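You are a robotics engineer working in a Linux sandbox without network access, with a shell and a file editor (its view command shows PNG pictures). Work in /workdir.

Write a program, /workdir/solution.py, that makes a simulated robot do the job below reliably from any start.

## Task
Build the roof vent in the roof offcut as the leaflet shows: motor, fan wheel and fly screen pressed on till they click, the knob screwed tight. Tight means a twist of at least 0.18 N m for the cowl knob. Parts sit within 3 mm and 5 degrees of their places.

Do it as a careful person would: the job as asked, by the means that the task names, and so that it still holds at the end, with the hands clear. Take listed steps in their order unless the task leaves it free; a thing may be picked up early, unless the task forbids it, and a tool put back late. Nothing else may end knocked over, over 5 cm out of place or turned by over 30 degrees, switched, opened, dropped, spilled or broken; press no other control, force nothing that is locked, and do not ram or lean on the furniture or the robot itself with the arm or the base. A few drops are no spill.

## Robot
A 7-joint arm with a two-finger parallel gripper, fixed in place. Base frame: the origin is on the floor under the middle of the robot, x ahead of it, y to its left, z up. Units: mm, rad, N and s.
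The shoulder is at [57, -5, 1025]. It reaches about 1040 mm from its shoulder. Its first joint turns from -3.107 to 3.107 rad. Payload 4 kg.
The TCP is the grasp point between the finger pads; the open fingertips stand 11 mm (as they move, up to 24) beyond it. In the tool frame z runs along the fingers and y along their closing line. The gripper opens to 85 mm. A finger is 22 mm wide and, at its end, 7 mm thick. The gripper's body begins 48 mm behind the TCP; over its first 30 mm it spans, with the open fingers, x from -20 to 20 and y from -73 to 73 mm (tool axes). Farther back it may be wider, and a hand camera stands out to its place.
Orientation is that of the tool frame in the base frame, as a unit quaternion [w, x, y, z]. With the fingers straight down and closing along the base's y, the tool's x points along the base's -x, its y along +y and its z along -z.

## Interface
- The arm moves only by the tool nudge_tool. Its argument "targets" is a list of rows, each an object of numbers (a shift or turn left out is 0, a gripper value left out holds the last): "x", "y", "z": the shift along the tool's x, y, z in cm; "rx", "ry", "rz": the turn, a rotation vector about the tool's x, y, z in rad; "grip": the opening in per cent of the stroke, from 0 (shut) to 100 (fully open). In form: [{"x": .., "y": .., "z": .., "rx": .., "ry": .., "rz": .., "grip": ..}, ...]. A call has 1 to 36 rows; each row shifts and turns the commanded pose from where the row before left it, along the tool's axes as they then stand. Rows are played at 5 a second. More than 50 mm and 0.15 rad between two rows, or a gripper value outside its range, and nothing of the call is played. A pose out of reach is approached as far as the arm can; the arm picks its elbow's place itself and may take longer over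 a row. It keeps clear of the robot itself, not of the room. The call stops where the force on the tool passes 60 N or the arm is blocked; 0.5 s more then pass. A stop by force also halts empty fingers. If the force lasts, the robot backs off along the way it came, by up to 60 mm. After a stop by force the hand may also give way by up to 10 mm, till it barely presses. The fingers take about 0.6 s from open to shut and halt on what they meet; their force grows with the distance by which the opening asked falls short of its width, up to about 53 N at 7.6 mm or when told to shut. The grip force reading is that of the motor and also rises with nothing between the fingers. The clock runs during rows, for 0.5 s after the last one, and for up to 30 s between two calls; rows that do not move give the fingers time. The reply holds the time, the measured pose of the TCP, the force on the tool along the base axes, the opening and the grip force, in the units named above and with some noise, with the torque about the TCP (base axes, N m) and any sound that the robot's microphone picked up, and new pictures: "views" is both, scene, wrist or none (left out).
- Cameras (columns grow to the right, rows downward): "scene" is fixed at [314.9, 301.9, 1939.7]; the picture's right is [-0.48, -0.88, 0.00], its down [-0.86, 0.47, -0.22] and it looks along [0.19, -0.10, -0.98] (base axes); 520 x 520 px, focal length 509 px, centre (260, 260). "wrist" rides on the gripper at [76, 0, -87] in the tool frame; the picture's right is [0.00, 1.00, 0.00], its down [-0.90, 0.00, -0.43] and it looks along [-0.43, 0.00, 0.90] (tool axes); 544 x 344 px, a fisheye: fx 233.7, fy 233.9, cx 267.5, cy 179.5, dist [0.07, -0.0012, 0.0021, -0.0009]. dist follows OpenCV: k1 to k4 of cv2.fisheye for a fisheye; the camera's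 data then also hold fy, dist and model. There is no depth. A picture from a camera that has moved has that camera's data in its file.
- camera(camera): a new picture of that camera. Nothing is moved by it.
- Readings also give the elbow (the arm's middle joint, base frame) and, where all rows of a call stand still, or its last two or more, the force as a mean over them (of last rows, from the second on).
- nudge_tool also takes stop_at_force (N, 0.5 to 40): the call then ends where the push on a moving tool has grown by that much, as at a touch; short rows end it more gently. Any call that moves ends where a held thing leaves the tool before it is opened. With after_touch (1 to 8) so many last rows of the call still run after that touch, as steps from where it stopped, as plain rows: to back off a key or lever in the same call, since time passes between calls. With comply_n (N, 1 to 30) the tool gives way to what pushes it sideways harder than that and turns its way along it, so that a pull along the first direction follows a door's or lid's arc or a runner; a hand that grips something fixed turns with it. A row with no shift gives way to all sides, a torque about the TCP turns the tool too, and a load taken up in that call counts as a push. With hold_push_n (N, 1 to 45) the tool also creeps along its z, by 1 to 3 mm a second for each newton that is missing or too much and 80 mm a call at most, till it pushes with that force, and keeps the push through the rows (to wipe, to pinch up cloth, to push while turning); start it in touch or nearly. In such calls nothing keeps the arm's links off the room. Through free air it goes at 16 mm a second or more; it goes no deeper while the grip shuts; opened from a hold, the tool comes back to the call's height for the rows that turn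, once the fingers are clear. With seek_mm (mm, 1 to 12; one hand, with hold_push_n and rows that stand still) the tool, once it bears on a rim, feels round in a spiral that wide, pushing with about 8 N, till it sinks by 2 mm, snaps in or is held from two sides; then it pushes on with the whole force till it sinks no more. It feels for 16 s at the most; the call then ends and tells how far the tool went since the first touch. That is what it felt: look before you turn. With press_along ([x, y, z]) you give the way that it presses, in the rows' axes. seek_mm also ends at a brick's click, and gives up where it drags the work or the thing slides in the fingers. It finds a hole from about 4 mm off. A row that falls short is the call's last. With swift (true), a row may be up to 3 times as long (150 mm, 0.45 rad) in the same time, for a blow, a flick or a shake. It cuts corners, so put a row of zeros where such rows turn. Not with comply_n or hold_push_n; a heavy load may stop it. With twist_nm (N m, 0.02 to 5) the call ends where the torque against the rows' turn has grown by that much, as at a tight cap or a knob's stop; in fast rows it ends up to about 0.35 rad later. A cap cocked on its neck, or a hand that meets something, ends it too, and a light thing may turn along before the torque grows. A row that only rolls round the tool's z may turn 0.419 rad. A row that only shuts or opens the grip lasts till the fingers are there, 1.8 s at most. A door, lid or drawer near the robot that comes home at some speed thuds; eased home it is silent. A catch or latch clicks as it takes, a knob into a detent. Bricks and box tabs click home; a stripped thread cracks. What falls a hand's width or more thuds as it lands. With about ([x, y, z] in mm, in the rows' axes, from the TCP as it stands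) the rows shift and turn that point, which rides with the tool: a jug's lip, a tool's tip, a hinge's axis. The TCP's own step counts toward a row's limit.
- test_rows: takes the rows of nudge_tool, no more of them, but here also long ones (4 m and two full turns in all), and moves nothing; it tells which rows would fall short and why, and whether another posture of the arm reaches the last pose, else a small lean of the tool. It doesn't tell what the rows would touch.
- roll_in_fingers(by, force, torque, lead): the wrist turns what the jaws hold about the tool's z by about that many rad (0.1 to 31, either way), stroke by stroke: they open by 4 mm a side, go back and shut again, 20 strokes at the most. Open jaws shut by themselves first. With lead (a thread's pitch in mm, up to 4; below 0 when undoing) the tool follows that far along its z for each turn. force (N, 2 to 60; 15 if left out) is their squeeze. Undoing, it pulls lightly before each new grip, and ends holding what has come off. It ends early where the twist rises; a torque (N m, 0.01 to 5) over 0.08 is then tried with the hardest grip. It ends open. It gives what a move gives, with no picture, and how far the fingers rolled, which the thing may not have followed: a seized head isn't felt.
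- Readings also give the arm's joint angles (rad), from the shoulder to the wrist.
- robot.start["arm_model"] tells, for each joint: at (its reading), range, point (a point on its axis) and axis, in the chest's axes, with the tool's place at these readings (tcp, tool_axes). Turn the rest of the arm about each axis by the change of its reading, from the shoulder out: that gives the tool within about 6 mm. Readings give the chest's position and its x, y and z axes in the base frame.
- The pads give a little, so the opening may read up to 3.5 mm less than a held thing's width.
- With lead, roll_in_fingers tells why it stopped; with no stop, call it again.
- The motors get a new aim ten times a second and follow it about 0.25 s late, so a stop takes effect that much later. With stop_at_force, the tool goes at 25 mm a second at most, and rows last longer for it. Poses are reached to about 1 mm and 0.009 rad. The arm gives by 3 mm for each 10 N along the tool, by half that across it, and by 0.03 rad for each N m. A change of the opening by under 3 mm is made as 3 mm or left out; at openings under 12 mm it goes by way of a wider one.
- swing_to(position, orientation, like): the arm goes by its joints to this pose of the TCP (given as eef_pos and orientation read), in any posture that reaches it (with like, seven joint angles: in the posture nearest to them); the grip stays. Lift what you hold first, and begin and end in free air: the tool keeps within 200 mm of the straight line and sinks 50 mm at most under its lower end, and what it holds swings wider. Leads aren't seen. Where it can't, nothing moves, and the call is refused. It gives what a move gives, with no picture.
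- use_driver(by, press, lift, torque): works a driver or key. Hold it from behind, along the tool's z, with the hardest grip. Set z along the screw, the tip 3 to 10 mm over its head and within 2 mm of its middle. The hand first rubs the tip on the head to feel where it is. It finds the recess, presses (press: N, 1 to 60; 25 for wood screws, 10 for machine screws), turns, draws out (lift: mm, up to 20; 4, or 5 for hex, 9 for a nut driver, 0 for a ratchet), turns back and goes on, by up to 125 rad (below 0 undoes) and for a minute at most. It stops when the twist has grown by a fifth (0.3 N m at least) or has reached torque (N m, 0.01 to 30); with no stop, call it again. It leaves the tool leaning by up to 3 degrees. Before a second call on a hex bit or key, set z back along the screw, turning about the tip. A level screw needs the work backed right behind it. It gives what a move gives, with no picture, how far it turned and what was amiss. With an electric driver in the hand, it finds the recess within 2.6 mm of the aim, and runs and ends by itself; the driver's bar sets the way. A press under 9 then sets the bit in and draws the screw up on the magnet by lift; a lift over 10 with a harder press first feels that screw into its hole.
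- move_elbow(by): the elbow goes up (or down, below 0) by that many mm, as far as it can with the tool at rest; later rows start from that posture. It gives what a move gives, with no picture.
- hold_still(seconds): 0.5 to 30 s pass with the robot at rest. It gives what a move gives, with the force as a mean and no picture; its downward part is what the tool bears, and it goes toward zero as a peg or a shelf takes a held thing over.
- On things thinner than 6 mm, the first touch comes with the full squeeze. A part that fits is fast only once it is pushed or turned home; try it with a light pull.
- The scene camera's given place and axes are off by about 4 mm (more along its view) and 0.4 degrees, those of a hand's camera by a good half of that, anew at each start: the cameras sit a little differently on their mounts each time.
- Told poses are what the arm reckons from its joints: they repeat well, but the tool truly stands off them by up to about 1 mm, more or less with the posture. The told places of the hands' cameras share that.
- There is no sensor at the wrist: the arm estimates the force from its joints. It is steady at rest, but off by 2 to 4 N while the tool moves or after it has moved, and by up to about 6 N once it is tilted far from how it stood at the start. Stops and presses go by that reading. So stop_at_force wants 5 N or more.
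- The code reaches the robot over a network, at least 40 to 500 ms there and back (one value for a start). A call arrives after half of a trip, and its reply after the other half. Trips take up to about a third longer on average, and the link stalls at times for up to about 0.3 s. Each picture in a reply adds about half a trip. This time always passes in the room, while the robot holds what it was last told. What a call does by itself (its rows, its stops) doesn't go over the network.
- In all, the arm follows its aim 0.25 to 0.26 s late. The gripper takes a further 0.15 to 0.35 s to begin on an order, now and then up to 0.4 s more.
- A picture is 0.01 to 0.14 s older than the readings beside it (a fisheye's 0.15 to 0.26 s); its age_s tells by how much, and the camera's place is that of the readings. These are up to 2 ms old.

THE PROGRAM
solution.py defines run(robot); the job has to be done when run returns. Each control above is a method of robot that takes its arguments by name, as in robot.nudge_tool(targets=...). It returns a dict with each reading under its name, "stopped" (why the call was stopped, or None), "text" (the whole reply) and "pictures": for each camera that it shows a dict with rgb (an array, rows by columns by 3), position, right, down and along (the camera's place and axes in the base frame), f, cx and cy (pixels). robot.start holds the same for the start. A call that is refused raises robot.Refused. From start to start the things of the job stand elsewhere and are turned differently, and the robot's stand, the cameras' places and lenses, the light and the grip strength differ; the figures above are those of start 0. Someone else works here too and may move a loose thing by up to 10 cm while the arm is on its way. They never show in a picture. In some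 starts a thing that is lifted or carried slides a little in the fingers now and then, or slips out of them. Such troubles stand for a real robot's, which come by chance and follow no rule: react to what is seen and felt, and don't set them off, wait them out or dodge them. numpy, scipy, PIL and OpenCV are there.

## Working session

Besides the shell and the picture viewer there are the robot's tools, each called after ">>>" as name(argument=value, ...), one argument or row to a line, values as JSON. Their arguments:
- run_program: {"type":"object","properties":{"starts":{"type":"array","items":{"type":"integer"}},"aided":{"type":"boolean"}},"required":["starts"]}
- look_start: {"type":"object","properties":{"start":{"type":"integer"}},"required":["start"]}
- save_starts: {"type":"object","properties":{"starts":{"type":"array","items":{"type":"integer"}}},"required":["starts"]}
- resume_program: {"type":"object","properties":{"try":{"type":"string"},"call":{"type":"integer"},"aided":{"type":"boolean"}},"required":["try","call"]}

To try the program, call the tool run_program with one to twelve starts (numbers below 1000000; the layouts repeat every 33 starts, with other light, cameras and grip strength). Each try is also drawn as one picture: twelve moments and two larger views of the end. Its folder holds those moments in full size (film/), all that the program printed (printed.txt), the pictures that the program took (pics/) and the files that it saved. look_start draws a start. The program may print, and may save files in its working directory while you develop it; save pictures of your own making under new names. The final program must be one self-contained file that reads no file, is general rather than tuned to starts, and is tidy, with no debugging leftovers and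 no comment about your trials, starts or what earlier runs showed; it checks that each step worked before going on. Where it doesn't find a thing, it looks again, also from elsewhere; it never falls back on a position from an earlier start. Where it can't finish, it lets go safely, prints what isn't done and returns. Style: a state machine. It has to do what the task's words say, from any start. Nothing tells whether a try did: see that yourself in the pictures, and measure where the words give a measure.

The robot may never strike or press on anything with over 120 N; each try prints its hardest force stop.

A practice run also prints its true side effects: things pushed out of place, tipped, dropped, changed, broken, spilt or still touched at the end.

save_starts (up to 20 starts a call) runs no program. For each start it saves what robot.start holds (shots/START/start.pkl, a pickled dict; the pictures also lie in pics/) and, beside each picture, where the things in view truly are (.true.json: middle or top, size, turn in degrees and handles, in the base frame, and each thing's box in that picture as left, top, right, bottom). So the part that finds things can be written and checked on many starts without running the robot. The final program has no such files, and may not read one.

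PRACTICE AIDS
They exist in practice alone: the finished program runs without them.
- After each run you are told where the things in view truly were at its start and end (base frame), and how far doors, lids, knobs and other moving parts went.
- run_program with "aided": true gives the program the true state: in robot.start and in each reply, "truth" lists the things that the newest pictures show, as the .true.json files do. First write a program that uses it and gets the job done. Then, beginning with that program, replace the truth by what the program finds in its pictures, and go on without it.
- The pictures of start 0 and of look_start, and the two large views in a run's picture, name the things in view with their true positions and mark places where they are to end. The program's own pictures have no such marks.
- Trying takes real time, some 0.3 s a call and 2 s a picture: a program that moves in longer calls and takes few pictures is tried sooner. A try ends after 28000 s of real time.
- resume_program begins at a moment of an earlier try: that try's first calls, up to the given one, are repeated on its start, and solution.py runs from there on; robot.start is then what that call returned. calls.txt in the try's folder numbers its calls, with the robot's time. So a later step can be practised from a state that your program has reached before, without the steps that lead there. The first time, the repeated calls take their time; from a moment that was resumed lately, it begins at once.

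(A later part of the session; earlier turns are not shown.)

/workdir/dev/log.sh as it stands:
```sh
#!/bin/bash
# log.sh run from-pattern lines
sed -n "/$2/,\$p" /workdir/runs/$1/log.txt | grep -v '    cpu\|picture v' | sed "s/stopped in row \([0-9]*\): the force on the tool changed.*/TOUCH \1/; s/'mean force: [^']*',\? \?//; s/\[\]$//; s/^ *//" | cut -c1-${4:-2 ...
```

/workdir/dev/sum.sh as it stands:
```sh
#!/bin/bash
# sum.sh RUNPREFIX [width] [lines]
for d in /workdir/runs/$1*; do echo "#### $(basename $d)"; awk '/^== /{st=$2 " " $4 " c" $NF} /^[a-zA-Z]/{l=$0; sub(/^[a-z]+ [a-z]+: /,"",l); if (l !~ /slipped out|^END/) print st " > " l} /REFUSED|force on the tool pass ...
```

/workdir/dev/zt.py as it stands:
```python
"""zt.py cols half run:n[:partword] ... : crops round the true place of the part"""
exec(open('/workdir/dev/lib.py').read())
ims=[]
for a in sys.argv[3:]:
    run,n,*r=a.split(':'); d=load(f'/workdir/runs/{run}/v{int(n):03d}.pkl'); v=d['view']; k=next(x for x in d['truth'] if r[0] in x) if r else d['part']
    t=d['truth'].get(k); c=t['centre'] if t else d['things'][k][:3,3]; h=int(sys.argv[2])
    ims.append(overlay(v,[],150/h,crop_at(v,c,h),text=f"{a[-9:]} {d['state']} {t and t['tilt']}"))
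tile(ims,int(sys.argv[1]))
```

>>> run_program(
  starts=[234,235,236,237,238,239,240,241,242,243,244,245],
  aided=true,
)

```text
start 234: the program ran to its end; ended at 1085 s after 428 calls; force stops 0; side effects: none; picture: runs/036_start234/film.png
truly, at the start (base frame, mm): square seal middle [548.0, 403.0, 854.0], turned -162.0 degrees; vent body middle [853.0, 505.0, 876.0], turned 125.0 degrees; vent cowl middle [739.0, -147.0, 870.0], turned -82.0 degrees; fan motor middle [690.0, 339.0, 864.0], turned -34.0 degrees; fan wheel middle [498.0, 167.0, 861.0], turned 112.0 degrees; fly screen middle [551.0, -111.0, 886.0], turned -87.0 degrees; cowl knob middle [497.0, -209.0, 859.0], turned 129.0 degrees; roof offcut middle [715.0, 150.0, 870.0], turned -90.0 degrees
truly, at the end (base frame, mm): vent body middle [714.0, 149.0, 908.0], turned 0.0 degrees; vent cowl middle [739.0, -147.0, 870.0], turned -82.0 degrees; fan motor middle [716.0, 145.0, 915.0], turned 160.0 degrees; fan wheel middle [498.0, 167.0, 861.0], turned 112.0 degrees; fly screen middle [551.0, -111.0, 886.0], turned -87.0 degrees; cowl knob middle [497.0, -209.0, 859.0], turned 129.0 degrees; roof offcut middle [715.0, 150.0, 870.0], turned -90.0 degrees; vent leaflet middle [949.0, 150.0, 983.0], turned -90.0 degrees
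Not done (it was not seen for certain): fan motor, fan wheel, fly screen, vent cowl, cowl knob.
END t 1084.8 calls 428 pictures 167

start 235: the program ran to its end; ended at 1248 s after 576 calls; force stops 0; side effects: vent knob on the floor; picture: runs/036_start235/film.png
truly, at the start (base frame, mm): square seal middle [534.0, 495.0, 854.0], turned -95.0 degrees; vent body middle [701.0, 517.0, 876.0], turned -94.0 degrees; vent cowl middle [700.0, 0.0, 870.0], turned -90.0 degrees; fan motor middle [710.0, -149.0, 864.0], turned 13.0 degrees; fan wheel middle [490.0, 342.0, 861.0], turned 72.0 degrees; fly screen middle [517.0, 46.0, 886.0], turned 94.0 degrees; cowl knob middle [530.0, -147.0, 859.0], turned 70.0 degrees
truly, at the end (base frame, mm): vent body middle [665.0, 249.0, 908.0], turned -90.0 degrees; vent cowl middle [657.0, 509.0, 870.0], turned -45.0 degrees; fly screen middle [665.0, 249.0, 962.0], turned 92.0 degrees; lining carpet piece middle [702.0, -432.0, 851.0], its own corners [[580.0, -307.0, 854.0], [575.0, -545.0, 851.0], [816.0, -552.0, 852.0], [821.0, -313.0, 851.0]], 100% lying open
Not done (it was not seen for certain): vent cowl, cowl knob.
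END t 1248.3 calls 576 pictures 191

start 236: the program ran to its end; ended at 1156 s after 565 calls; force stops 0; side effects: none; picture: runs/036_start236/film.png
truly, at the start (base frame, mm): square seal middle [467.0, 425.0, 854.0], turned 88.0 degrees; vent body middle [691.0, 577.0, 876.0], turned 40.0 degrees; vent cowl middle [685.0, -163.0, 870.0], turned 172.0 degrees; fan motor middle [616.0, 411.0, 864.0], turned -54.0 degrees; fan wheel middle [438.0, 122.0, 861.0], turned -39.0 degrees; fly screen middle [474.0, -17.0, 886.0], turned 3.0 degrees; cowl knob middle [512.0, -163.0, 859.0], turned 4.0 degrees; roof offcut middle [615.0, 200.0, 870.0], turned -90.0 degrees
truly, at the end (base frame, mm): vent body middle [615.0, 200.0, 908.0], turned -1.0 degrees; vent cowl middle [615.0, 200.0, 967.0], turned -144.0 degrees; cowl knob middle [615.0, 200.0, 997.0], turned 23.0 degrees; roof offcut middle [615.0, 200.0, 870.0], turned -90.0 degrees; vent leaflet middle [835.0, 200.0, 983.0], turned -88.0 degrees
The vent is built.
END t 1155.5 calls 565 pictures 129

start 237: the program ran to its end; ended at 904 s after 455 calls; force stops 0; side effects: none; picture: runs/036_start237/film.png
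truly, at the start (base frame, mm): square seal middle [458.0, 351.0, 854.0], turned 179.0 degrees; vent body middle [648.0, 393.0, 876.0], turned -102.0 degrees; vent cowl middle [771.0, -261.0, 870.0], turned -91.0 degrees; fan motor middle [582.0, -86.0, 864.0], turned 44.0 degrees; fan wheel middle [428.0, 114.0, 861.0], turned -156.0 degrees; fly screen middle [427.0, -127.0, 886.0], turned 26.0 degrees; cowl knob middle [519.0, -311.0, 859.0], turned -164.0 degrees; roof offcut middle [615.0, 100.0, 870.0], turned -90.0 degrees
truly, at the end (base frame, mm): square seal middle [616.0, 100.0, 894.0], turned 179.0 degrees; vent body middle [615.0, 100.0, 908.0], turned 179.0 degrees; vent cowl middle [615.0, 100.0, 967.0], turned -69.0 degrees; fly screen middle [615.0, 100.0, 962.0], turned 49.0 degrees; cowl knob middle [615.0, 100.0, 997.0], turned -141.0 degrees; roof offcut middle [615.0, 100.0, 870.0], turned -90.0 degrees; vent leaflet middle [849.0, 100.0, 983.0], turned -90.0 degrees
The vent is built.
END t 904.0 calls 455 pictures 102

start 238: the program ran to its end; ended at 767 s after 441 calls; force stops 0; side effects: none; picture: runs/036_start238/film.png
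truly, at the start (base frame, mm): square seal middle [469.0, 400.0, 854.0], turned -168.0 degrees; vent body middle [679.0, 513.0, 876.0], turned -58.0 degrees; vent cowl middle [633.0, -107.0, 870.0], turned -94.0 degrees; fan motor middle [546.0, -263.0, 864.0], turned -65.0 degrees; fan wheel middle [420.0, 145.0, 861.0], turned -46.0 degrees; fly screen middle [462.0, -58.0, 886.0], turned -95.0 degrees; cowl knob middle [408.0, -211.0, 859.0], turned -132.0 degrees; roof offcut middle [615.0, 150.0, 870.0], turned -90.0 degrees
truly, at the end (base frame, mm): vent body middle [615.0, 150.0, 908.0], turned -91.0 degrees; vent cowl middle [614.0, 150.0, 967.0], turned -4.0 degrees; cowl knob middle [615.0, 150.0, 997.0], turned -99.0 degrees; roof offcut middle [615.0, 150.0, 870.0], turned -90.0 degrees; vent leaflet middle [849.0, 150.0, 983.0], turned -90.0 degrees
The vent is built.
END t 766.7 calls 441 pictures 103

start 239: the program ran to its end; ended at 865 s after 472 calls; force stops 0; side effects: none; picture: runs/036_start239/film.png
truly, at the start (base frame, mm): square seal middle [571.0, 460.0, 854.0], turned 109.0 degrees; vent body middle [811.0, 486.0, 876.0], turned 2.0 degrees; vent cowl middle [654.0, -217.0, 870.0], turned -151.0 degrees; fan motor middle [508.0, 141.0, 864.0], turned -123.0 degrees; fan wheel middle [480.0, 295.0, 861.0], turned 22.0 degrees; fly screen middle [463.0, -143.0, 886.0], turned 95.0 degrees; cowl knob middle [455.0, 12.0, 859.0], turned -25.0 degrees; roof offcut middle [665.0, 150.0, 870.0], turned -90.0 degrees
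truly, at the end (base frame, mm): vent body middle [665.0, 150.0, 908.0], turned -91.0 degrees; vent cowl middle [665.0, 151.0, 967.0], turned -130.0 degrees; cowl knob middle [665.0, 150.0, 997.0], turned -20.0 degrees; roof offcut middle [665.0, 150.0, 870.0], turned -90.0 degrees; vent leaflet middle [899.0, 150.0, 983.0], turned -90.0 degrees
The vent is built.
END t 865.1 calls 472 pictures 105

start 240: the program ran to its end; ended at 1272 s after 580 calls; force stops 0; side effects: vent knob on the floor; picture: runs/036_start240/film.png
truly, at the start (base frame, mm): square seal middle [539.0, 525.0, 854.0], turned 174.0 degrees; vent body middle [749.0, 490.0, 876.0], turned 67.0 degrees; vent cowl middle [671.0, -64.0, 870.0], turned -87.0 degrees; fan motor middle [469.0, 213.0, 864.0], turned -148.0 degrees; fan wheel middle [510.0, 369.0, 861.0], turned 156.0 degrees; fly screen middle [476.0, -166.0, 886.0], turned 52.0 degrees; cowl knob middle [443.0, -315.0, 859.0], turned -94.0 degrees; roof offcut middle [665.0, 150.0, 870.0], turned -90.0 degrees
truly, at the end (base frame, mm): vent body middle [665.0, 150.0, 908.0], turned 90.0 degrees; vent cowl middle [666.0, 150.0, 967.0], turned -64.0 degrees; fabric swatch middle [1100.0, -268.0, 852.0], its own corners [[1000.0, -219.0, 851.0], [1001.0, -219.0, 854.0], [1200.0, -224.0, 853.0], [1199.0, -222.0, 851.0]], 51% lying open; dust mask middle [1050.0, -580.0, 882.0], turned 20.0 degrees; fabric swatch middle [1100.0, -28.0, 852.0], its own corners [[1000.0, 21.0, 851.0], [1001.0, 21.0, 854.0], [1200.0, 16.0, 853.0], [1199.0, 18.0, 851.0]], 51% lying open; lining carpet piece middle [702.0, -532.0, 851.0], its own corners [[580.0, -407.0, 854.0], [575.0, -645.0, 851.0], [816.0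, -652.0, 852.0], [821.0, -413.0, 851.0]], 100% lying open
Not done (no grasp has room and is in reach): cowl knob.
END t 1271.5 calls 580 pictures 208

start 241: the program ran to its end; ended at 921 s after 505 calls; force stops 0; side effects: none; picture: runs/036_start241/film.png
truly, at the start (base frame, mm): square seal middle [503.0, 429.0, 854.0], turned -106.0 degrees; vent body middle [706.0, 508.0, 876.0], turned 53.0 degrees; vent cowl middle [681.0, -109.0, 870.0], turned -79.0 degrees; fan motor middle [487.0, 23.0, 864.0], turned 12.0 degrees; fan wheel middle [476.0, 130.0, 861.0], turned -170.0 degrees; fly screen middle [487.0, -94.0, 886.0], turned -131.0 degrees; cowl knob middle [522.0, -226.0, 859.0], turned 157.0 degrees
truly, at the end (base frame, mm): vent body middle [665.0, 150.0, 908.0], turned -1.0 degrees; vent cowl middle [665.0, 151.0, 967.0], turned -58.0 degrees; cowl knob middle [665.0, 150.0, 997.0], turned 177.0 degrees; roof offcut middle [665.0, 150.0, 870.0], turned -90.0 degrees; vent leaflet middle [899.0, 150.0, 983.0], turned -90.0 degrees
The vent is built.
END t 920.7 calls 505 pictures 117

start 242: the program ran to its end; ended at 910 s after 449 calls; force stops 0; side effects: none; picture: runs/036_start242/film.png
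truly, at the start (base frame, mm): square seal middle [554.0, 444.0, 854.0], turned -5.0 degrees; vent body middle [769.0, 479.0, 876.0], turned -59.0 degrees; vent cowl middle [682.0, -72.0, 870.0], turned -88.0 degrees; fan motor middle [584.0, -226.0, 864.0], turned 14.0 degrees; fan wheel middle [483.0, 54.0, 861.0], turned 174.0 degrees; fly screen middle [474.0, -271.0, 886.0], turned -168.0 degrees; cowl knob middle [487.0, -81.0, 859.0], turned -20.0 degrees; roof offcut middle [665.0, 150.0, 870.0], turned -90.0 degrees
truly, at the end (base frame, mm): vent body middle [665.0, 150.0, 908.0], turned -91.0 degrees; vent cowl middle [665.0, 151.0, 967.0], turned 11.0 degrees; cowl knob middle [665.0, 150.0, 997.0], turned -32.0 degrees; roof offcut middle [665.0, 150.0, 870.0], turned -90.0 degrees; vent leaflet middle [899.0, 150.0, 983.0], turned -90.0 degrees
The vent is built.
END t 910.2 calls 449 pictures 100

start 243: the program ran to its end; ended at 930 s after 343 calls; force stops 0; side effects: none; picture: runs/036_start243/film.png
truly, at the start (base frame, mm): square seal middle [445.0, 429.0, 854.0], turned -86.0 degrees; vent body middle [633.0, 400.0, 876.0], turned -1.0 degrees; vent cowl middle [626.0, -61.0, 870.0], turned -91.0 degrees; fan motor middle [467.0, 223.0, 864.0], turned 110.0 degrees; fan wheel middle [440.0, 87.0, 861.0], turned 75.0 degrees; fly screen middle [414.0, -67.0, 886.0], turned 92.0 degrees; cowl knob middle [652.0, -229.0, 859.0], turned 62.0 degrees; roof offcut middle [615.0, 150.0, 870.0], turned -90.0 degrees
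truly, at the end (base frame, mm): square seal middle [615.0, 150.0, 894.0], turned -90.0 degrees; vent body middle [616.0, 149.0, 908.0], turned 0.0 degrees; vent cowl middle [626.0, -61.0, 870.0], turned -91.0 degrees; fan motor middle [588.0, 239.0, 911.0], turned 154.0 degrees; fan wheel middle [440.0, 87.0, 861.0], turned 75.0 degrees; fly screen middle [414.0, -67.0, 886.0], turned 92.0 degrees; cowl knob middle [652.0, -229.0, 859.0], turned 62.0 degrees; lining carpet piece middle [652.0, -532.0, 851.0], its own corners [[530.0, -407.0, 854.0], [525.0, -645.0, 851.0], [766.0, -652.0, 852.0], [771.0, -413.0, 851.0]], 100% lying open; fabric swatch middle [1050.0, -268.0, 852.0], its own corners [[950.0, -219.0, 851.0], [951.0, -219.0, 854.0], [1150.0, -224.0, 853.0], [1149.0, -222.0, 851.0]], 51% lying open; roof offcut middle [615.0, 150.0, 870.0], turned -90.0 degrees; vent leaflet middle [849.0, 150.0, 983.0], turned -90.0 degrees
Not done (it was not seen for certain): fan motor, fan wheel, fly screen, vent cowl, cowl knob.
END t 929.8 calls 343 pictures 147

start 244: the program ran to its end; ended at 675 s after 319 calls; force stops 0; side effects: none; picture: runs/036_start244/film.png
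truly, at the start (base frame, mm): square seal middle [399.0, 450.0, 854.0], turned -91.0 degrees; vent body middle [589.0, 631.0, 876.0], turned 32.0 degrees; vent cowl middle [574.0, -2.0, 870.0], turned 156.0 degrees; fan motor middle [387.0, 135.0, 864.0], turned -14.0 degrees; fan wheel middle [382.0, 258.0, 861.0], turned -82.0 degrees; fly screen middle [370.0, 16.0, 886.0], turned -85.0 degrees; cowl knob middle [347.0, -145.0, 859.0], turned -87.0 degrees; roof offcut middle [565.0, 250.0, 870.0], turned -90.0 degrees
truly, at the end (base frame, mm): square seal middle [565.0, 250.0, 894.0], turned 180.0 degrees; vent body middle [566.0, 250.0, 908.0], turned 0.0 degrees; vent cowl middle [574.0, -2.0, 870.0], turned 156.0 degrees; fan motor middle [401.0, 451.0, 871.0], turned -135.0 degrees; fan wheel middle [382.0, 258.0, 861.0], turned -82.0 degrees; fly screen middle [370.0, 16.0, 886.0], turned -85.0 degrees; roof offcut middle [565.0, 250.0, 870.0], turned -90.0 degrees
Not done (the arm fell short): fan motor, fan wheel, fly screen, vent cowl, cowl knob.
END t 674.6 calls 319 pictures 89

start 245: the program ran to its end; ended at 1388 s after 676 calls; force stops 0; side effects: none; picture: runs/036_start245/film.png
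truly, at the start (base frame, mm): square seal middle [570.0, 393.0, 854.0], turned -178.0 degrees; vent body middle [741.0, 354.0, 876.0], turned -86.0 degrees; vent cowl middle [742.0, -165.0, 870.0], turned -79.0 degrees; fan motor middle [550.0, 32.0, 864.0], turned -144.0 degrees; fan wheel middle [536.0, 217.0, 861.0], turned -95.0 degrees; fly screen middle [566.0, -101.0, 886.0], turned -85.0 degrees; cowl knob middle [577.0, -220.0, 859.0], turned -121.0 degrees
truly, at the end (base frame, mm): vent body middle [715.0, 100.0, 908.0], turned -91.0 degrees; vent cowl middle [716.0, 100.0, 967.0], turned -63.0 degrees; cowl knob middle [715.0, 100.0, 997.0], turned -110.0 degrees; roof offcut middle [715.0, 100.0, 870.0], turned -90.0 degrees; vent leaflet middle [949.0, 100.0, 983.0], turned -90.0 degrees
The vent is built.
END t 1387.8 calls 676 pictures 176
```

```bash
cd /workdir; for s in 234 235 243 244; do dev/sum.sh 036_start$s 175 16; done; dev/sum.sh 036_start240 175 60 | grep knob | head -12
```

```text
#### 036_start234
carry body c61 > INJECT vent body at row 16 of 19
locate body c65 > FOUND v021 NEXT_PART c[712.4 173.1 924.5] yaw -1.8 tilt 0.1 | true [712, 173, 924] yaw 88 tilt 0 err [0.4 0.1 0.5]
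carry motor c198 > INJECT fan motor at row 11 of 12
locate motor c202 > it was not seen for certain
locate motor c202 > FOUND v057 SEARCH nothing | true ([716, 145, 915], 16)
search motor c209 > FOUND v063 LOCATE c[838.6 355.7 871.6] yaw 0 tilt 0 | true [716, 145, 915] yaw 160 tilt 16 err [122.6 210.7 -43.4]
locate motor c219 > it was not seen for certain
locate motor c219 > FOUND v066 LOCATE nothing | true ([716, 145, 915], 16)
locate motor c226 > it was not seen for certain
locate motor c226 > FOUND v069 SEARCH nothing | true ([716, 145, 915], 16)
search motor c233 > FOUND v075 LOCATE c[838.9 356.2 871.6] yaw 0 tilt 0 | true [716, 145, 915] yaw 160 tilt 16 err [122.9 211.2 -43.4]
locate motor c243 > it was not seen for certain
locate motor c243 > FOUND v078 SEARCH nothing | true ([716, 145, 915], 16)
search motor c250 > FOUND v084 LOCATE c[838.6 355. 871.6] yaw 0 tilt 0 | true [716, 145, 915] yaw 160 tilt 16 err [122.6 210. -43.4]
locate motor c260 > it was not seen for certain
locate motor c260 > FOUND v087 SEARCH nothing | true ([716, 145, 915], 16)
#### 036_start235
carry seal c36 > INJECT square seal at row 4 of 14
locate seal c40 > FOUND v014 APPROACH c[566.3 431.5 867.2] yaw -1.6 tilt 6.8 | true [566, 432, 868] yaw -92 tilt 7 err [ 0.3 -0.5 -0.8]
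carry motor c114 > INJECT fan motor at row 8 of 21
locate motor c118 > FOUND v036 APPROACH c[ 710.3 -150.2 864. ] yaw -54.1 tilt 90 | true [710, -150, 864] yaw 36 tilt 90 err [ 0.3 -0.2 -0. ]
carry screen c262 > INJECT fly screen at row 4 of 13
locate screen c266 > FOUND v069 APPROACH c[560. 112.4 904.7] yaw 1.1 tilt 22.4 | true [560, 112, 905] yaw 96 tilt 23 err [ 0. 0.4 -0.3]
carry knob c351 > INJECT cowl knob at row 14 of 20
locate knob c355 > it was not seen for certain
locate knob c355 > FOUND v091 SEARCH nothing | true ([1233, 962, 9], 0)
search knob c362 > FOUND v097 LOCATE c[ 693.1 -284.4 866. ] yaw 80.8 tilt 90
locate knob c372 > it was not seen for certain
locate knob c372 > FOUND v100 LOCATE nothing | true None
locate knob c379 > it was not seen for certain
locate knob c379 > FOUND v103 SEARCH nothing | true None
search knob c386 > FOUND v109 LOCATE c[ 694.3 -285.2 866. ] yaw 79.6 tilt 90
locate knob c396 > it was not seen for certain
#### 036_start243
reach motor c75 > it has been moved
carry motor c113 > INJECT fan motor at row 5 of 10
locate motor c117 > it was not seen for certain
locate motor c117 > FOUND v035 SEARCH nothing | true ([588, 239, 911], 0)
search motor c124 > FOUND v041 LOCATE c[493.9 585.3 870.8] yaw 0 tilt 0 | true [588, 239, 911] yaw 154 tilt 0 err [-94.1 346.3 -40.2]
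locate motor c134 > it was not seen for certain
locate motor c134 > FOUND v044 SEARCH nothing | true ([588, 239, 911], 0)
search motor c141 > FOUND v050 LOCATE c[ 739. -320.1 870.8] yaw 0 tilt 0 | true [588, 239, 911] yaw 154 tilt 0 err [ 151. -559.1 -40.2]
locate motor c151 > it was not seen for certain
locate motor c151 > FOUND v053 SEARCH nothing | true ([588, 239, 911], 0)
search motor c159 > FOUND v059 LOCATE c[486. 581.8 870.8] yaw 0 tilt 0 | true [588, 239, 911] yaw 154 tilt 0 err [-102. 342.8 -40.2]
locate motor c169 > it was not seen for certain
locate motor c169 > FOUND v062 SEARCH nothing | true ([588, 239, 911], 0)
search motor c176 > FOUND v068 LOCATE c[745.2 357.3 870.8] yaw 0 tilt 0 | true [588, 239, 911] yaw 154 tilt 0 err [157.2 118.3 -40.2]
locate motor c186 > it was not seen for certain
locate motor c186 > FOUND v071 SEARCH nothing | true ([588, 239, 911], 0)
#### 036_start244
carry seal c42 > INJECT square seal at row 13 of 17
locate seal c46 > FOUND v018 APPROACH c[542.6 273.8 893.4] yaw 15.1 tilt 0 | true [543, 275, 894] yaw -165 tilt 0 err [-0.4 -1.2 -0.6]
approach body c77 > it is not where it was
locate body c80 > FOUND v029 NEXT_PART c[606. 571.2 875.5] yaw 32.1 tilt 0 | true [605, 573, 876] yaw 32 tilt 0 err [ 1. -1.8 -0.5]
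carry motor c130 > INJECT fan motor at row 17 of 18
locate motor c134 > the arm fell short
search motor c144 > FOUND v045 LOCATE c[400.9 448.8 870.7] yaw 0 tilt 0 | true [401, 451, 871] yaw -135 tilt 0 err [-0.1 -2.2 -0.3]
locate motor c149 > the arm fell short
search motor c154 > FOUND v047 LOCATE c[396.8 459.1 870.7] yaw 0 tilt 0 | true [401, 451, 871] yaw -135 tilt 0 err [-4.2 8.1 -0.3]
locate motor c159 > the arm fell short
search motor c168 > FOUND v051 LOCATE c[396.8 459.2 870.7] yaw 0 tilt 0 | true [401, 451, 871] yaw -135 tilt 0 err [-4.2 8.2 -0.3]
locate motor c173 > the arm fell short
search motor c182 > FOUND v055 LOCATE c[396.7 459. 870.7] yaw 0 tilt 0 | true [401, 451, 871] yaw -135 tilt 0 err [-4.3 8. -0.3]
locate motor c187 > the arm fell short
search motor c192 > FOUND v057 LOCATE c[396.8 459.1 870.7] yaw 0 tilt 0 | true [401, 451, 871] yaw -135 tilt 0 err [-4.2 8.1 -0.3]
locate motor c197 > the arm fell short
carry knob c329 > INJECT cowl knob at row 25 of 26
locate knob c333 > it was not seen for certain
locate knob c333 > FOUND v086 SEARCH nothing | true ([155, 188, 16], 91)
search knob c340 > FOUND v092 LOCATE c[1004.6 -233.1 866. ] yaw 67.3 tilt 90
locate knob c350 > it was not seen for certain
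locate knob c350 > FOUND v095 SEARCH nothing | true None
search knob c357 > FOUND v101 LOCATE c[415.9 577.3 866. ] yaw 30.8 tilt 90
locate knob c367 > it was not seen for certain
locate knob c367 > FOUND v104 SEARCH nothing | true None
search knob c374 > FOUND v110 LOCATE c[1004.7 -233.3 866. ] yaw 66.4 tilt 90
locate knob c384 > it was not seen for certain
locate knob c384 > FOUND v113 SEARCH nothing | true None
```

```bash
cd /workdir; dev/log.sh 036_start244 'INJECT fan motor' 40 260
```

```text
INJECT fan motor at row 17 of 18
[131] t297 nudge 20  p[391.7, 440.2, 889.0] F[0.6, -1.0, -1.5] gap 33.5 q[1.7, 0.8, 1.0, 2.4, 0.4, -0.8, -0.9]  
[132] t299 nudge 1 g0  p[391.7, 440.2, 889.3] F[0.8, -1.1, -0.7] gap 28.1 q[1.7, 0.8, 1.0, 2.4, 0.4, -0.8, -0.9]  
fan motor: it slipped out of the fingers
== slipped fan motor t299 call 132
[133] t300 nudge 1 g41  p[391.7, 440.2, 889.2] F[0.8, -1.1, -1.2] gap 41.8 q[1.7, 0.8, 1.0, 2.4, 0.4, -0.8, -0.9]  
[134] t302 nudge 7  p[392.2, 440.3, 949.2] F[1.8, -1.9, -0.7] gap 41.8 q[1.8, 0.6, 1.1, 2.3, 0.5, -0.5, -0.8]  
== locate fan motor t302 call 134
[135] t304 nudge 1 g85  p[392.2, 440.3, 949.2] F[1.7, -2.0, -0.7] gap 85.3 q[1.8, 0.6, 1.1, 2.3, 0.5, -0.5, -0.8]  
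[136] t313 nudge 18  p[401.2, 448.8, 989.4] F[-0.6, -1.3, -1.1] gap 85.3 q[0.6, 0.8, -0.8, 1.1, -2.6, -1.5, 1.6]  
[138] t318 nudge 15  p[401.2, 448.6, 990.1] F[1.3, -0.7, 0.6] gap 85.3 q[0.5, 0.9, -1.1, 1.1, -2.4, -1.5, 2.7]  
[139] t320 move_  {'by': 55.280474339709144} p[401.1, 449.1, 990.2] F[-0.3, -0.9, -1.0] gap 85.3 q[0.8, 0.7, -0.3, 1.1, -3.0, -1.4, 3.0]  
[141] t323 nudge 16  p[400.9, 448.3, 989.2] F[1.5, -0.9, 0.2] gap 85.3 q[0.5, 1.3, -2.0, 1.1, -1.7, -2.0, 3.1]  ['out of reach, approached as far as the arm can: row 8 (row 8: joint 6, 7 at its end (1 is at the shoulder); short by 1.0 mm and 0.105 rad)']
fan motor: the arm fell short
== recover fan motor t323 call 141
[142] t324 nudge 1 g85  p[400.4, 448.6, 989.5] F[1.6, -0.9, 0.1] gap 85.3 q[0.5, 1.3, -2.0, 1.1, -1.7, -2.0, 3.1]  
[143] t326 nudge 6  p[398.6, 448.3, 1002.5] F[-0.8, -1.9, -1.0] gap 85.3 q[0.5, 1.3, -2.0, 1.1, -1.7, -2.1, 3.1]  ['out of reach, approached as far as the arm can: row 2 (row 2: joint 6, 7 at its end (1 is at the shoulder); short by 14.0 mm and 0.0 rad)']
== unwind fan motor t326 call 143
[144] t327 nudge 7  p[396.9, 447.1, 1011.4] F[0.4, -0.8, 0.3] gap 85.3 q[0.5, 1.2, -2.0, 1.1, -1.7, -2.0, 3.1]  ['out of reach, approached as far as the arm can: row 1 (row 1: joint 6, 7 at its end (1 is at the shoulder); short by 30.0 mm and 0.0 rad)']
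== search fan motor t327 call 144
[145] t328 nudge 1 g85  p[396.9, 447.2, 1011.6] F[0.5, -0.8, 0.4] gap 85.3 q[0.5, 1.2, -2.0, 1.1, -1.7, -2.0, 3.1]  
[146] t332 nudge 17  p[554.3, 243.0, 1159.4] F[0.2, 0.5, -0.6] gap 85.3 q[-0.3, 0.9, -2.0, 1.4, -1.8, -1.7, 2.3]  
[147] t335 move_  {'by': 150.8276993623988} p[554.4, 242.9, 1159.3] F[0.7, -1.2, 0.4] gap 85.3 q[-0.1, 0.3, -0.8, 1.4, -2.8, -1.1, 2.9]  
FOUND v045 LOCATE c[400.9 448.8 870.7] yaw 0.0 tilt 0.0 | true [401.0, 451.0, 871.0] yaw -135.0 tilt 0 err [-0.1 -2.2 -0.3]
== locate fan motor t335 call 149
[150] t340 nudge 1 g85  p[554.5, 242.8, 1159.1] F[0.7, -1.2, 0.5] gap 85.3 q[-0.1, 0.3, -0.8, 1.4, -2.8, -1.1, 2.9]  
[151] t343 nudge 20  p[454.8, 377.3, 991.8] F[0.8, -0.4, 0.6] gap 85.3 q[0.2, 1.4, -2.2, 1.3, -1.6, -2.1, 3.1]  ['out of reach, approached as far as the arm can: row 11 (row 11: joint 6, 7 at its end (1 is at the shoulder); short by 5.0 mm and 0.035 rad)']
fan motor: the arm fell short
== recover fan motor t343 call 151
[152] t344 nudge 1 g85  p[455.1, 377.3, 993.1] F[-0.2, 0.2, 0.3] gap 85.3 q[0.2, 1.4, -2.2, 1.3, -1.6, -2.0, 3.1]  
[153] t345 nudge 6  p[453.1, 376.6, 1011.9] F[1.0, -0.1, -0.4] gap 85.3 q[0.2, 1.4, -2.2, 1.3, -1.6, -2.1, 3.1]  ['out of reach, approached as far as the arm can: row 2 (row 2: joint 6, 7 at its end (1 is at the shoulder); short by 7.0 mm and 0.0 rad)']
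== unwind fan motor t345 call 153
[154] t346 nudge 7  p[451.3, 376.0, 1024.3] F[-0.7, -1.1, 0.9] gap 85.3 q[0.2, 1.3, -2.2, 1.3, -1.6, -2.1, 3.1]  ['out of reach, approached as far as the arm can: row 1 (row 1: joint 6, 7 at its end (1 is at the shoulder); short by 25.0 mm and 0.0 rad)']
== search fan motor t346 call 154
[155] t347 nudge 1 g85  p[451.3, 376.1, 1024.2] F[-0.5, -1.1, 0.5] gap 85.3 q[0.2, 1.3, -2.2, 1.3, -1.6, -2.1, 3.1]  
[156] t351 nudge 15  p[552.7, 242.2, 1159.1] F[1.5, 0.2, 0.5] gap 85.3 q[-0.3, 0.9, -2.0, 1.4, -1.8, -1.7, 2.3]  
[157] t354 move_  {'by': 149.83589637469572} p[552.8, 242.6, 1159.1] F[2.4, 0.8, -1.0] gap 85.3 q[-0.1, 0.3, -0.8, 1.4, -2.8, -1.1, 2.9]  
FOUND v047 LOCATE c[396.8 459.1 870.7] yaw 0.0 tilt 0.0 | true [401.0, 451.0, 871.0] yaw -135.0 tilt 0 err [-4.2  8.1 -0.3]
== locate fan motor t354 call 159
[160] t358 nudge 1 g85  p[552.9, 242.6, 1159.1] F[2.5, 0.8, -0.9] gap 85.3 q[-0.1, 0.3, -0.8, 1.4, -2.8, -1.1, 2.9]  
```

```bash
cd /workdir; python3 dev/zt.py 6 70 036_start243:33 036_start243:34 036_start243:35 036_start234:55 036_start234:56 036_start234:57
```

```text
(no output)
```

View /tmp/a.png

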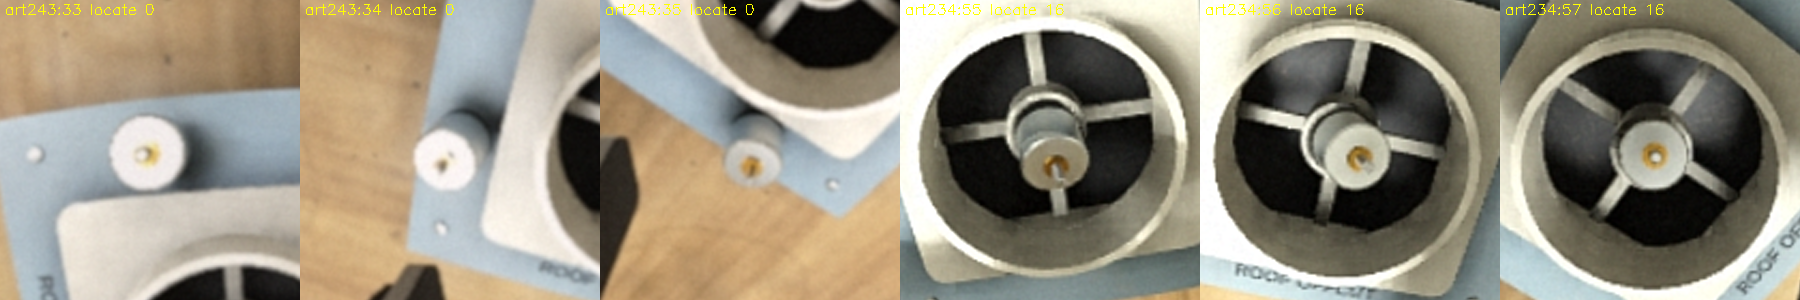

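```bash
cd /workdir; wc -l src/*.py; cat src/e_arm.py
```

```text
   97 src/a_geometry.py
  213 src/b_models.py
  349 src/c_vision.py
  252 src/d_planning.py
  160 src/e_arm.py
  681 src/f_job.py
 1752 total

# ---------------------------------------------------------------- the arm

STILL = {'x': 0.0}      # a row that only lets time pass
FELL_SHORT = 'the arm fell short'


class Dropped(Exception):
    """The held part has left the fingers."""


class Blocked(Exception):
    """A move did not get where it was sent."""


class Arm:
    """Moves, feels and looks."""

    def __init__(self, robot, planner):
        self.robot, self.planner = robot, planner
        self.mount = np.eye(4)      # where the hand camera truly sits, relative to its told place
        self.held = None            # (shape, its pose in the tool frame)
        self.held_gap = 0.0
        self.clicks = 0
        self.note(robot.start)

    def note(self, reply):
        w, x, y, z = reply['orientation']
        self.pose = frame(reply['eef_pos'], Rotation.from_quat([x, y, z, w]).as_matrix())
        self.gap, self.force = reply['finger_gap'], np.array(reply['force'])
        self.elbow, self.torque = reply['elbow'], reply['wrist_torque'][2]
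        self.clicks += sum('snap' in text or 'click' in text
                           for text in reply['text'].splitlines() if text.startswith('heard'))
        if self.held and (self.gap < self.held_gap / 2 or 'left the tool' in (reply['stopped'] or '')):
            raise Dropped
        return reply

    def play(self, rows, **options):
        """Plays rows in as many calls as they need; gives the reason if they were stopped."""
        for first in range(0, len(rows), 36):
            stopped = self.note(self.robot.nudge_tool(targets=rows[first:first + 36], **options))['stopped']
            if stopped:
                return stopped
        return None

    def rows_through(self, poses, step):
        rows, last = [], self.pose
        for goal in poses:
            for pose in self.planner.between(last, goal, step):
                change = inverse(last) @ pose
                rows.append(dict(zip(('x', 'y', 'z', 'rx', 'ry', 'rz'),
                                     map(float, np.r_[change[:3, 3] / 10, turn_of(change[:3, :3])]))))
                last = pose
        return rows

    def error(self, goal):
        """How far the tool is from a pose: the shift plus the turn at a lever of 60 mm."""
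        change = inverse(self.pose) @ goal
        return np.linalg.norm(change[:3, 3]) + 60 * np.linalg.norm(turn_of(change[:3, :3]))

    def go(self, *poses, step=40.0):
        stopped = self.play(self.rows_through(poses, step) + [STILL] * 3)
        if stopped and 'left the tool' in stopped:      # the fingers only brushed something
            stopped = self.play(self.rows_through(poses[-1:], step) + [STILL] * 3)
        if stopped or self.error(poses[-1]) > 15:
            raise Blocked(stopped or FELL_SHORT)

    def hold(self, shape, pose):
        self.held, self.held_gap = (shape, inverse(self.pose) @ pose), self.gap

    def settle(self, goal, within=0.9):
        for _ in range(2):
            if self.error(goal) < within:
                return
            self.go(goal, step=10)

    def rise(self, by, step=15.0):
        goal = shifted(self.pose, Z * by)
        self.go(self.planner.within_reach(goal, max(self.planner.easy_span + 12, self.planner.span(self.pose))), step=step)

    def travel(self, goal):
        """Goes to a pose in free air, over or round what stands in the way."""
        skin, without = hand_shape(round(self.gap)).skin, ()
        if self.held:
            shape, in_hand = self.held
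            skin, without = np.r_[skin, apply(in_hand, shape.skin)], [shape.name]
        self.go(*self.planner.route(self.pose, goal, skin, without), step=36)
        sunk = self.planner.posture(self.pose)[1] - self.elbow[2]
        if sunk > 50:
            self.note(self.robot.move_elbow(by=float(sunk)))

    def look_from(self, pose):
        """Takes a picture from this pose, or from as far above it as the hand needs."""
        planner = self.planner
        lift = planner.lift_needed(pose, hand_shape(round(self.gap)).skin, (), 10, planner.easy_span + 8)
        self.travel(planner.within_reach(shifted(pose, Z * lift), planner.easy_span + 8))
        return self.look()

    def swing(self, goal):
        """Goes to a pose high in free air by the joints, and ends with the elbow up."""
        x, y, z, w = Rotation.from_matrix(goal[:3, :3]).as_quat().tolist()
        self.note(self.robot.swing_to(position=goal[:3, 3].tolist(), orientation=[w, x, y, z],
                                      like=self.planner.posture(goal)[0].tolist()))

    def feel(self, goal, force=6.0, step=2.0):
        """Moves slowly toward a pose; tells whether it met something on the way."""
        return bool(self.play(self.rows_through([goal], step), stop_at_force=force))

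    def touch_height(self, depth):
        """The height of what the shut fingertips meet within that depth below them; -inf if there is nothing."""
        if not self.feel(shifted(self.pose, -Z * depth)):
            return -math.inf
        self.play(self.rows_through([shifted(self.pose, -Z * 3)], 10))
        height = self.pose[2, 3] - fingertip(0)
        self.play(self.rows_through([shifted(self.pose, Z * 5)], 10))
        return height

    def twist(self):
        """How far the hand is turned to the left from facing away from the robot."""
        return wrap(twist_and_tilt(self.pose)[0] - self.planner.azimuth(self.pose))

    def roll_to(self, twist, step, sink=0.0, **options):
        """Turns the tool about its own axis, sinking by `sink` on the way; tells whether it was stopped."""
        angle = self.twist() - twist
        count = max(1, math.ceil(abs(angle) / step))
        return bool(self.play([{'rz': angle / count, 'z': sink / 10 / count}] * count, **options))

    def grip(self, opening):
        self.held = None
        self.play([{'grip': float(np.clip(opening / 0.85, 0, 100))}])

    def release(self):
        self.grip(max(self.gap, 10) + 13)

    def look(self, camera='wrist'):
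        picture = self.robot.camera(camera=camera)['pictures'][camera]
        if camera == 'scene':
            return View(picture)
        return View(picture, [(hand_shape(round(self.gap)), self.pose)], self.mount)

    def seek(self):
        """Feels round for the hole under a part that bears on its rim, then eases the push."""
        down = (-self.pose[2, :3]).tolist()
        self.play([STILL] * 5, hold_push_n=10, seek_mm=4, press_along=down)
        self.play([STILL] * 5, hold_push_n=2, press_along=down)

    def push_till_click(self, limit=52.0):
        """Pushes straight down, harder and harder, till it clicks; then lets up the way it came."""
        clicks, start, bias, sent = self.clicks, self.pose[:3, 3], self.force, np.zeros(3)
        for _ in range(30):
            push = self.force - bias
            if self.clicks > clicks or push[2] > limit or start[2] - self.pose[2, 3] > 9:
                break
            # The arm creeps sideways under load; that is steered against.
            step = np.clip(0.3 * push - 0.5 * (self.pose[:3, 3] - start), -2, 2) * (1, 1, 0) - 3 * Z
            sent += step
            if self.play(self.rows_through([shifted(self.pose, step)], 10)):
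                return
        self.play(self.rows_through([shifted(self.pose, -sent)], 6))
```

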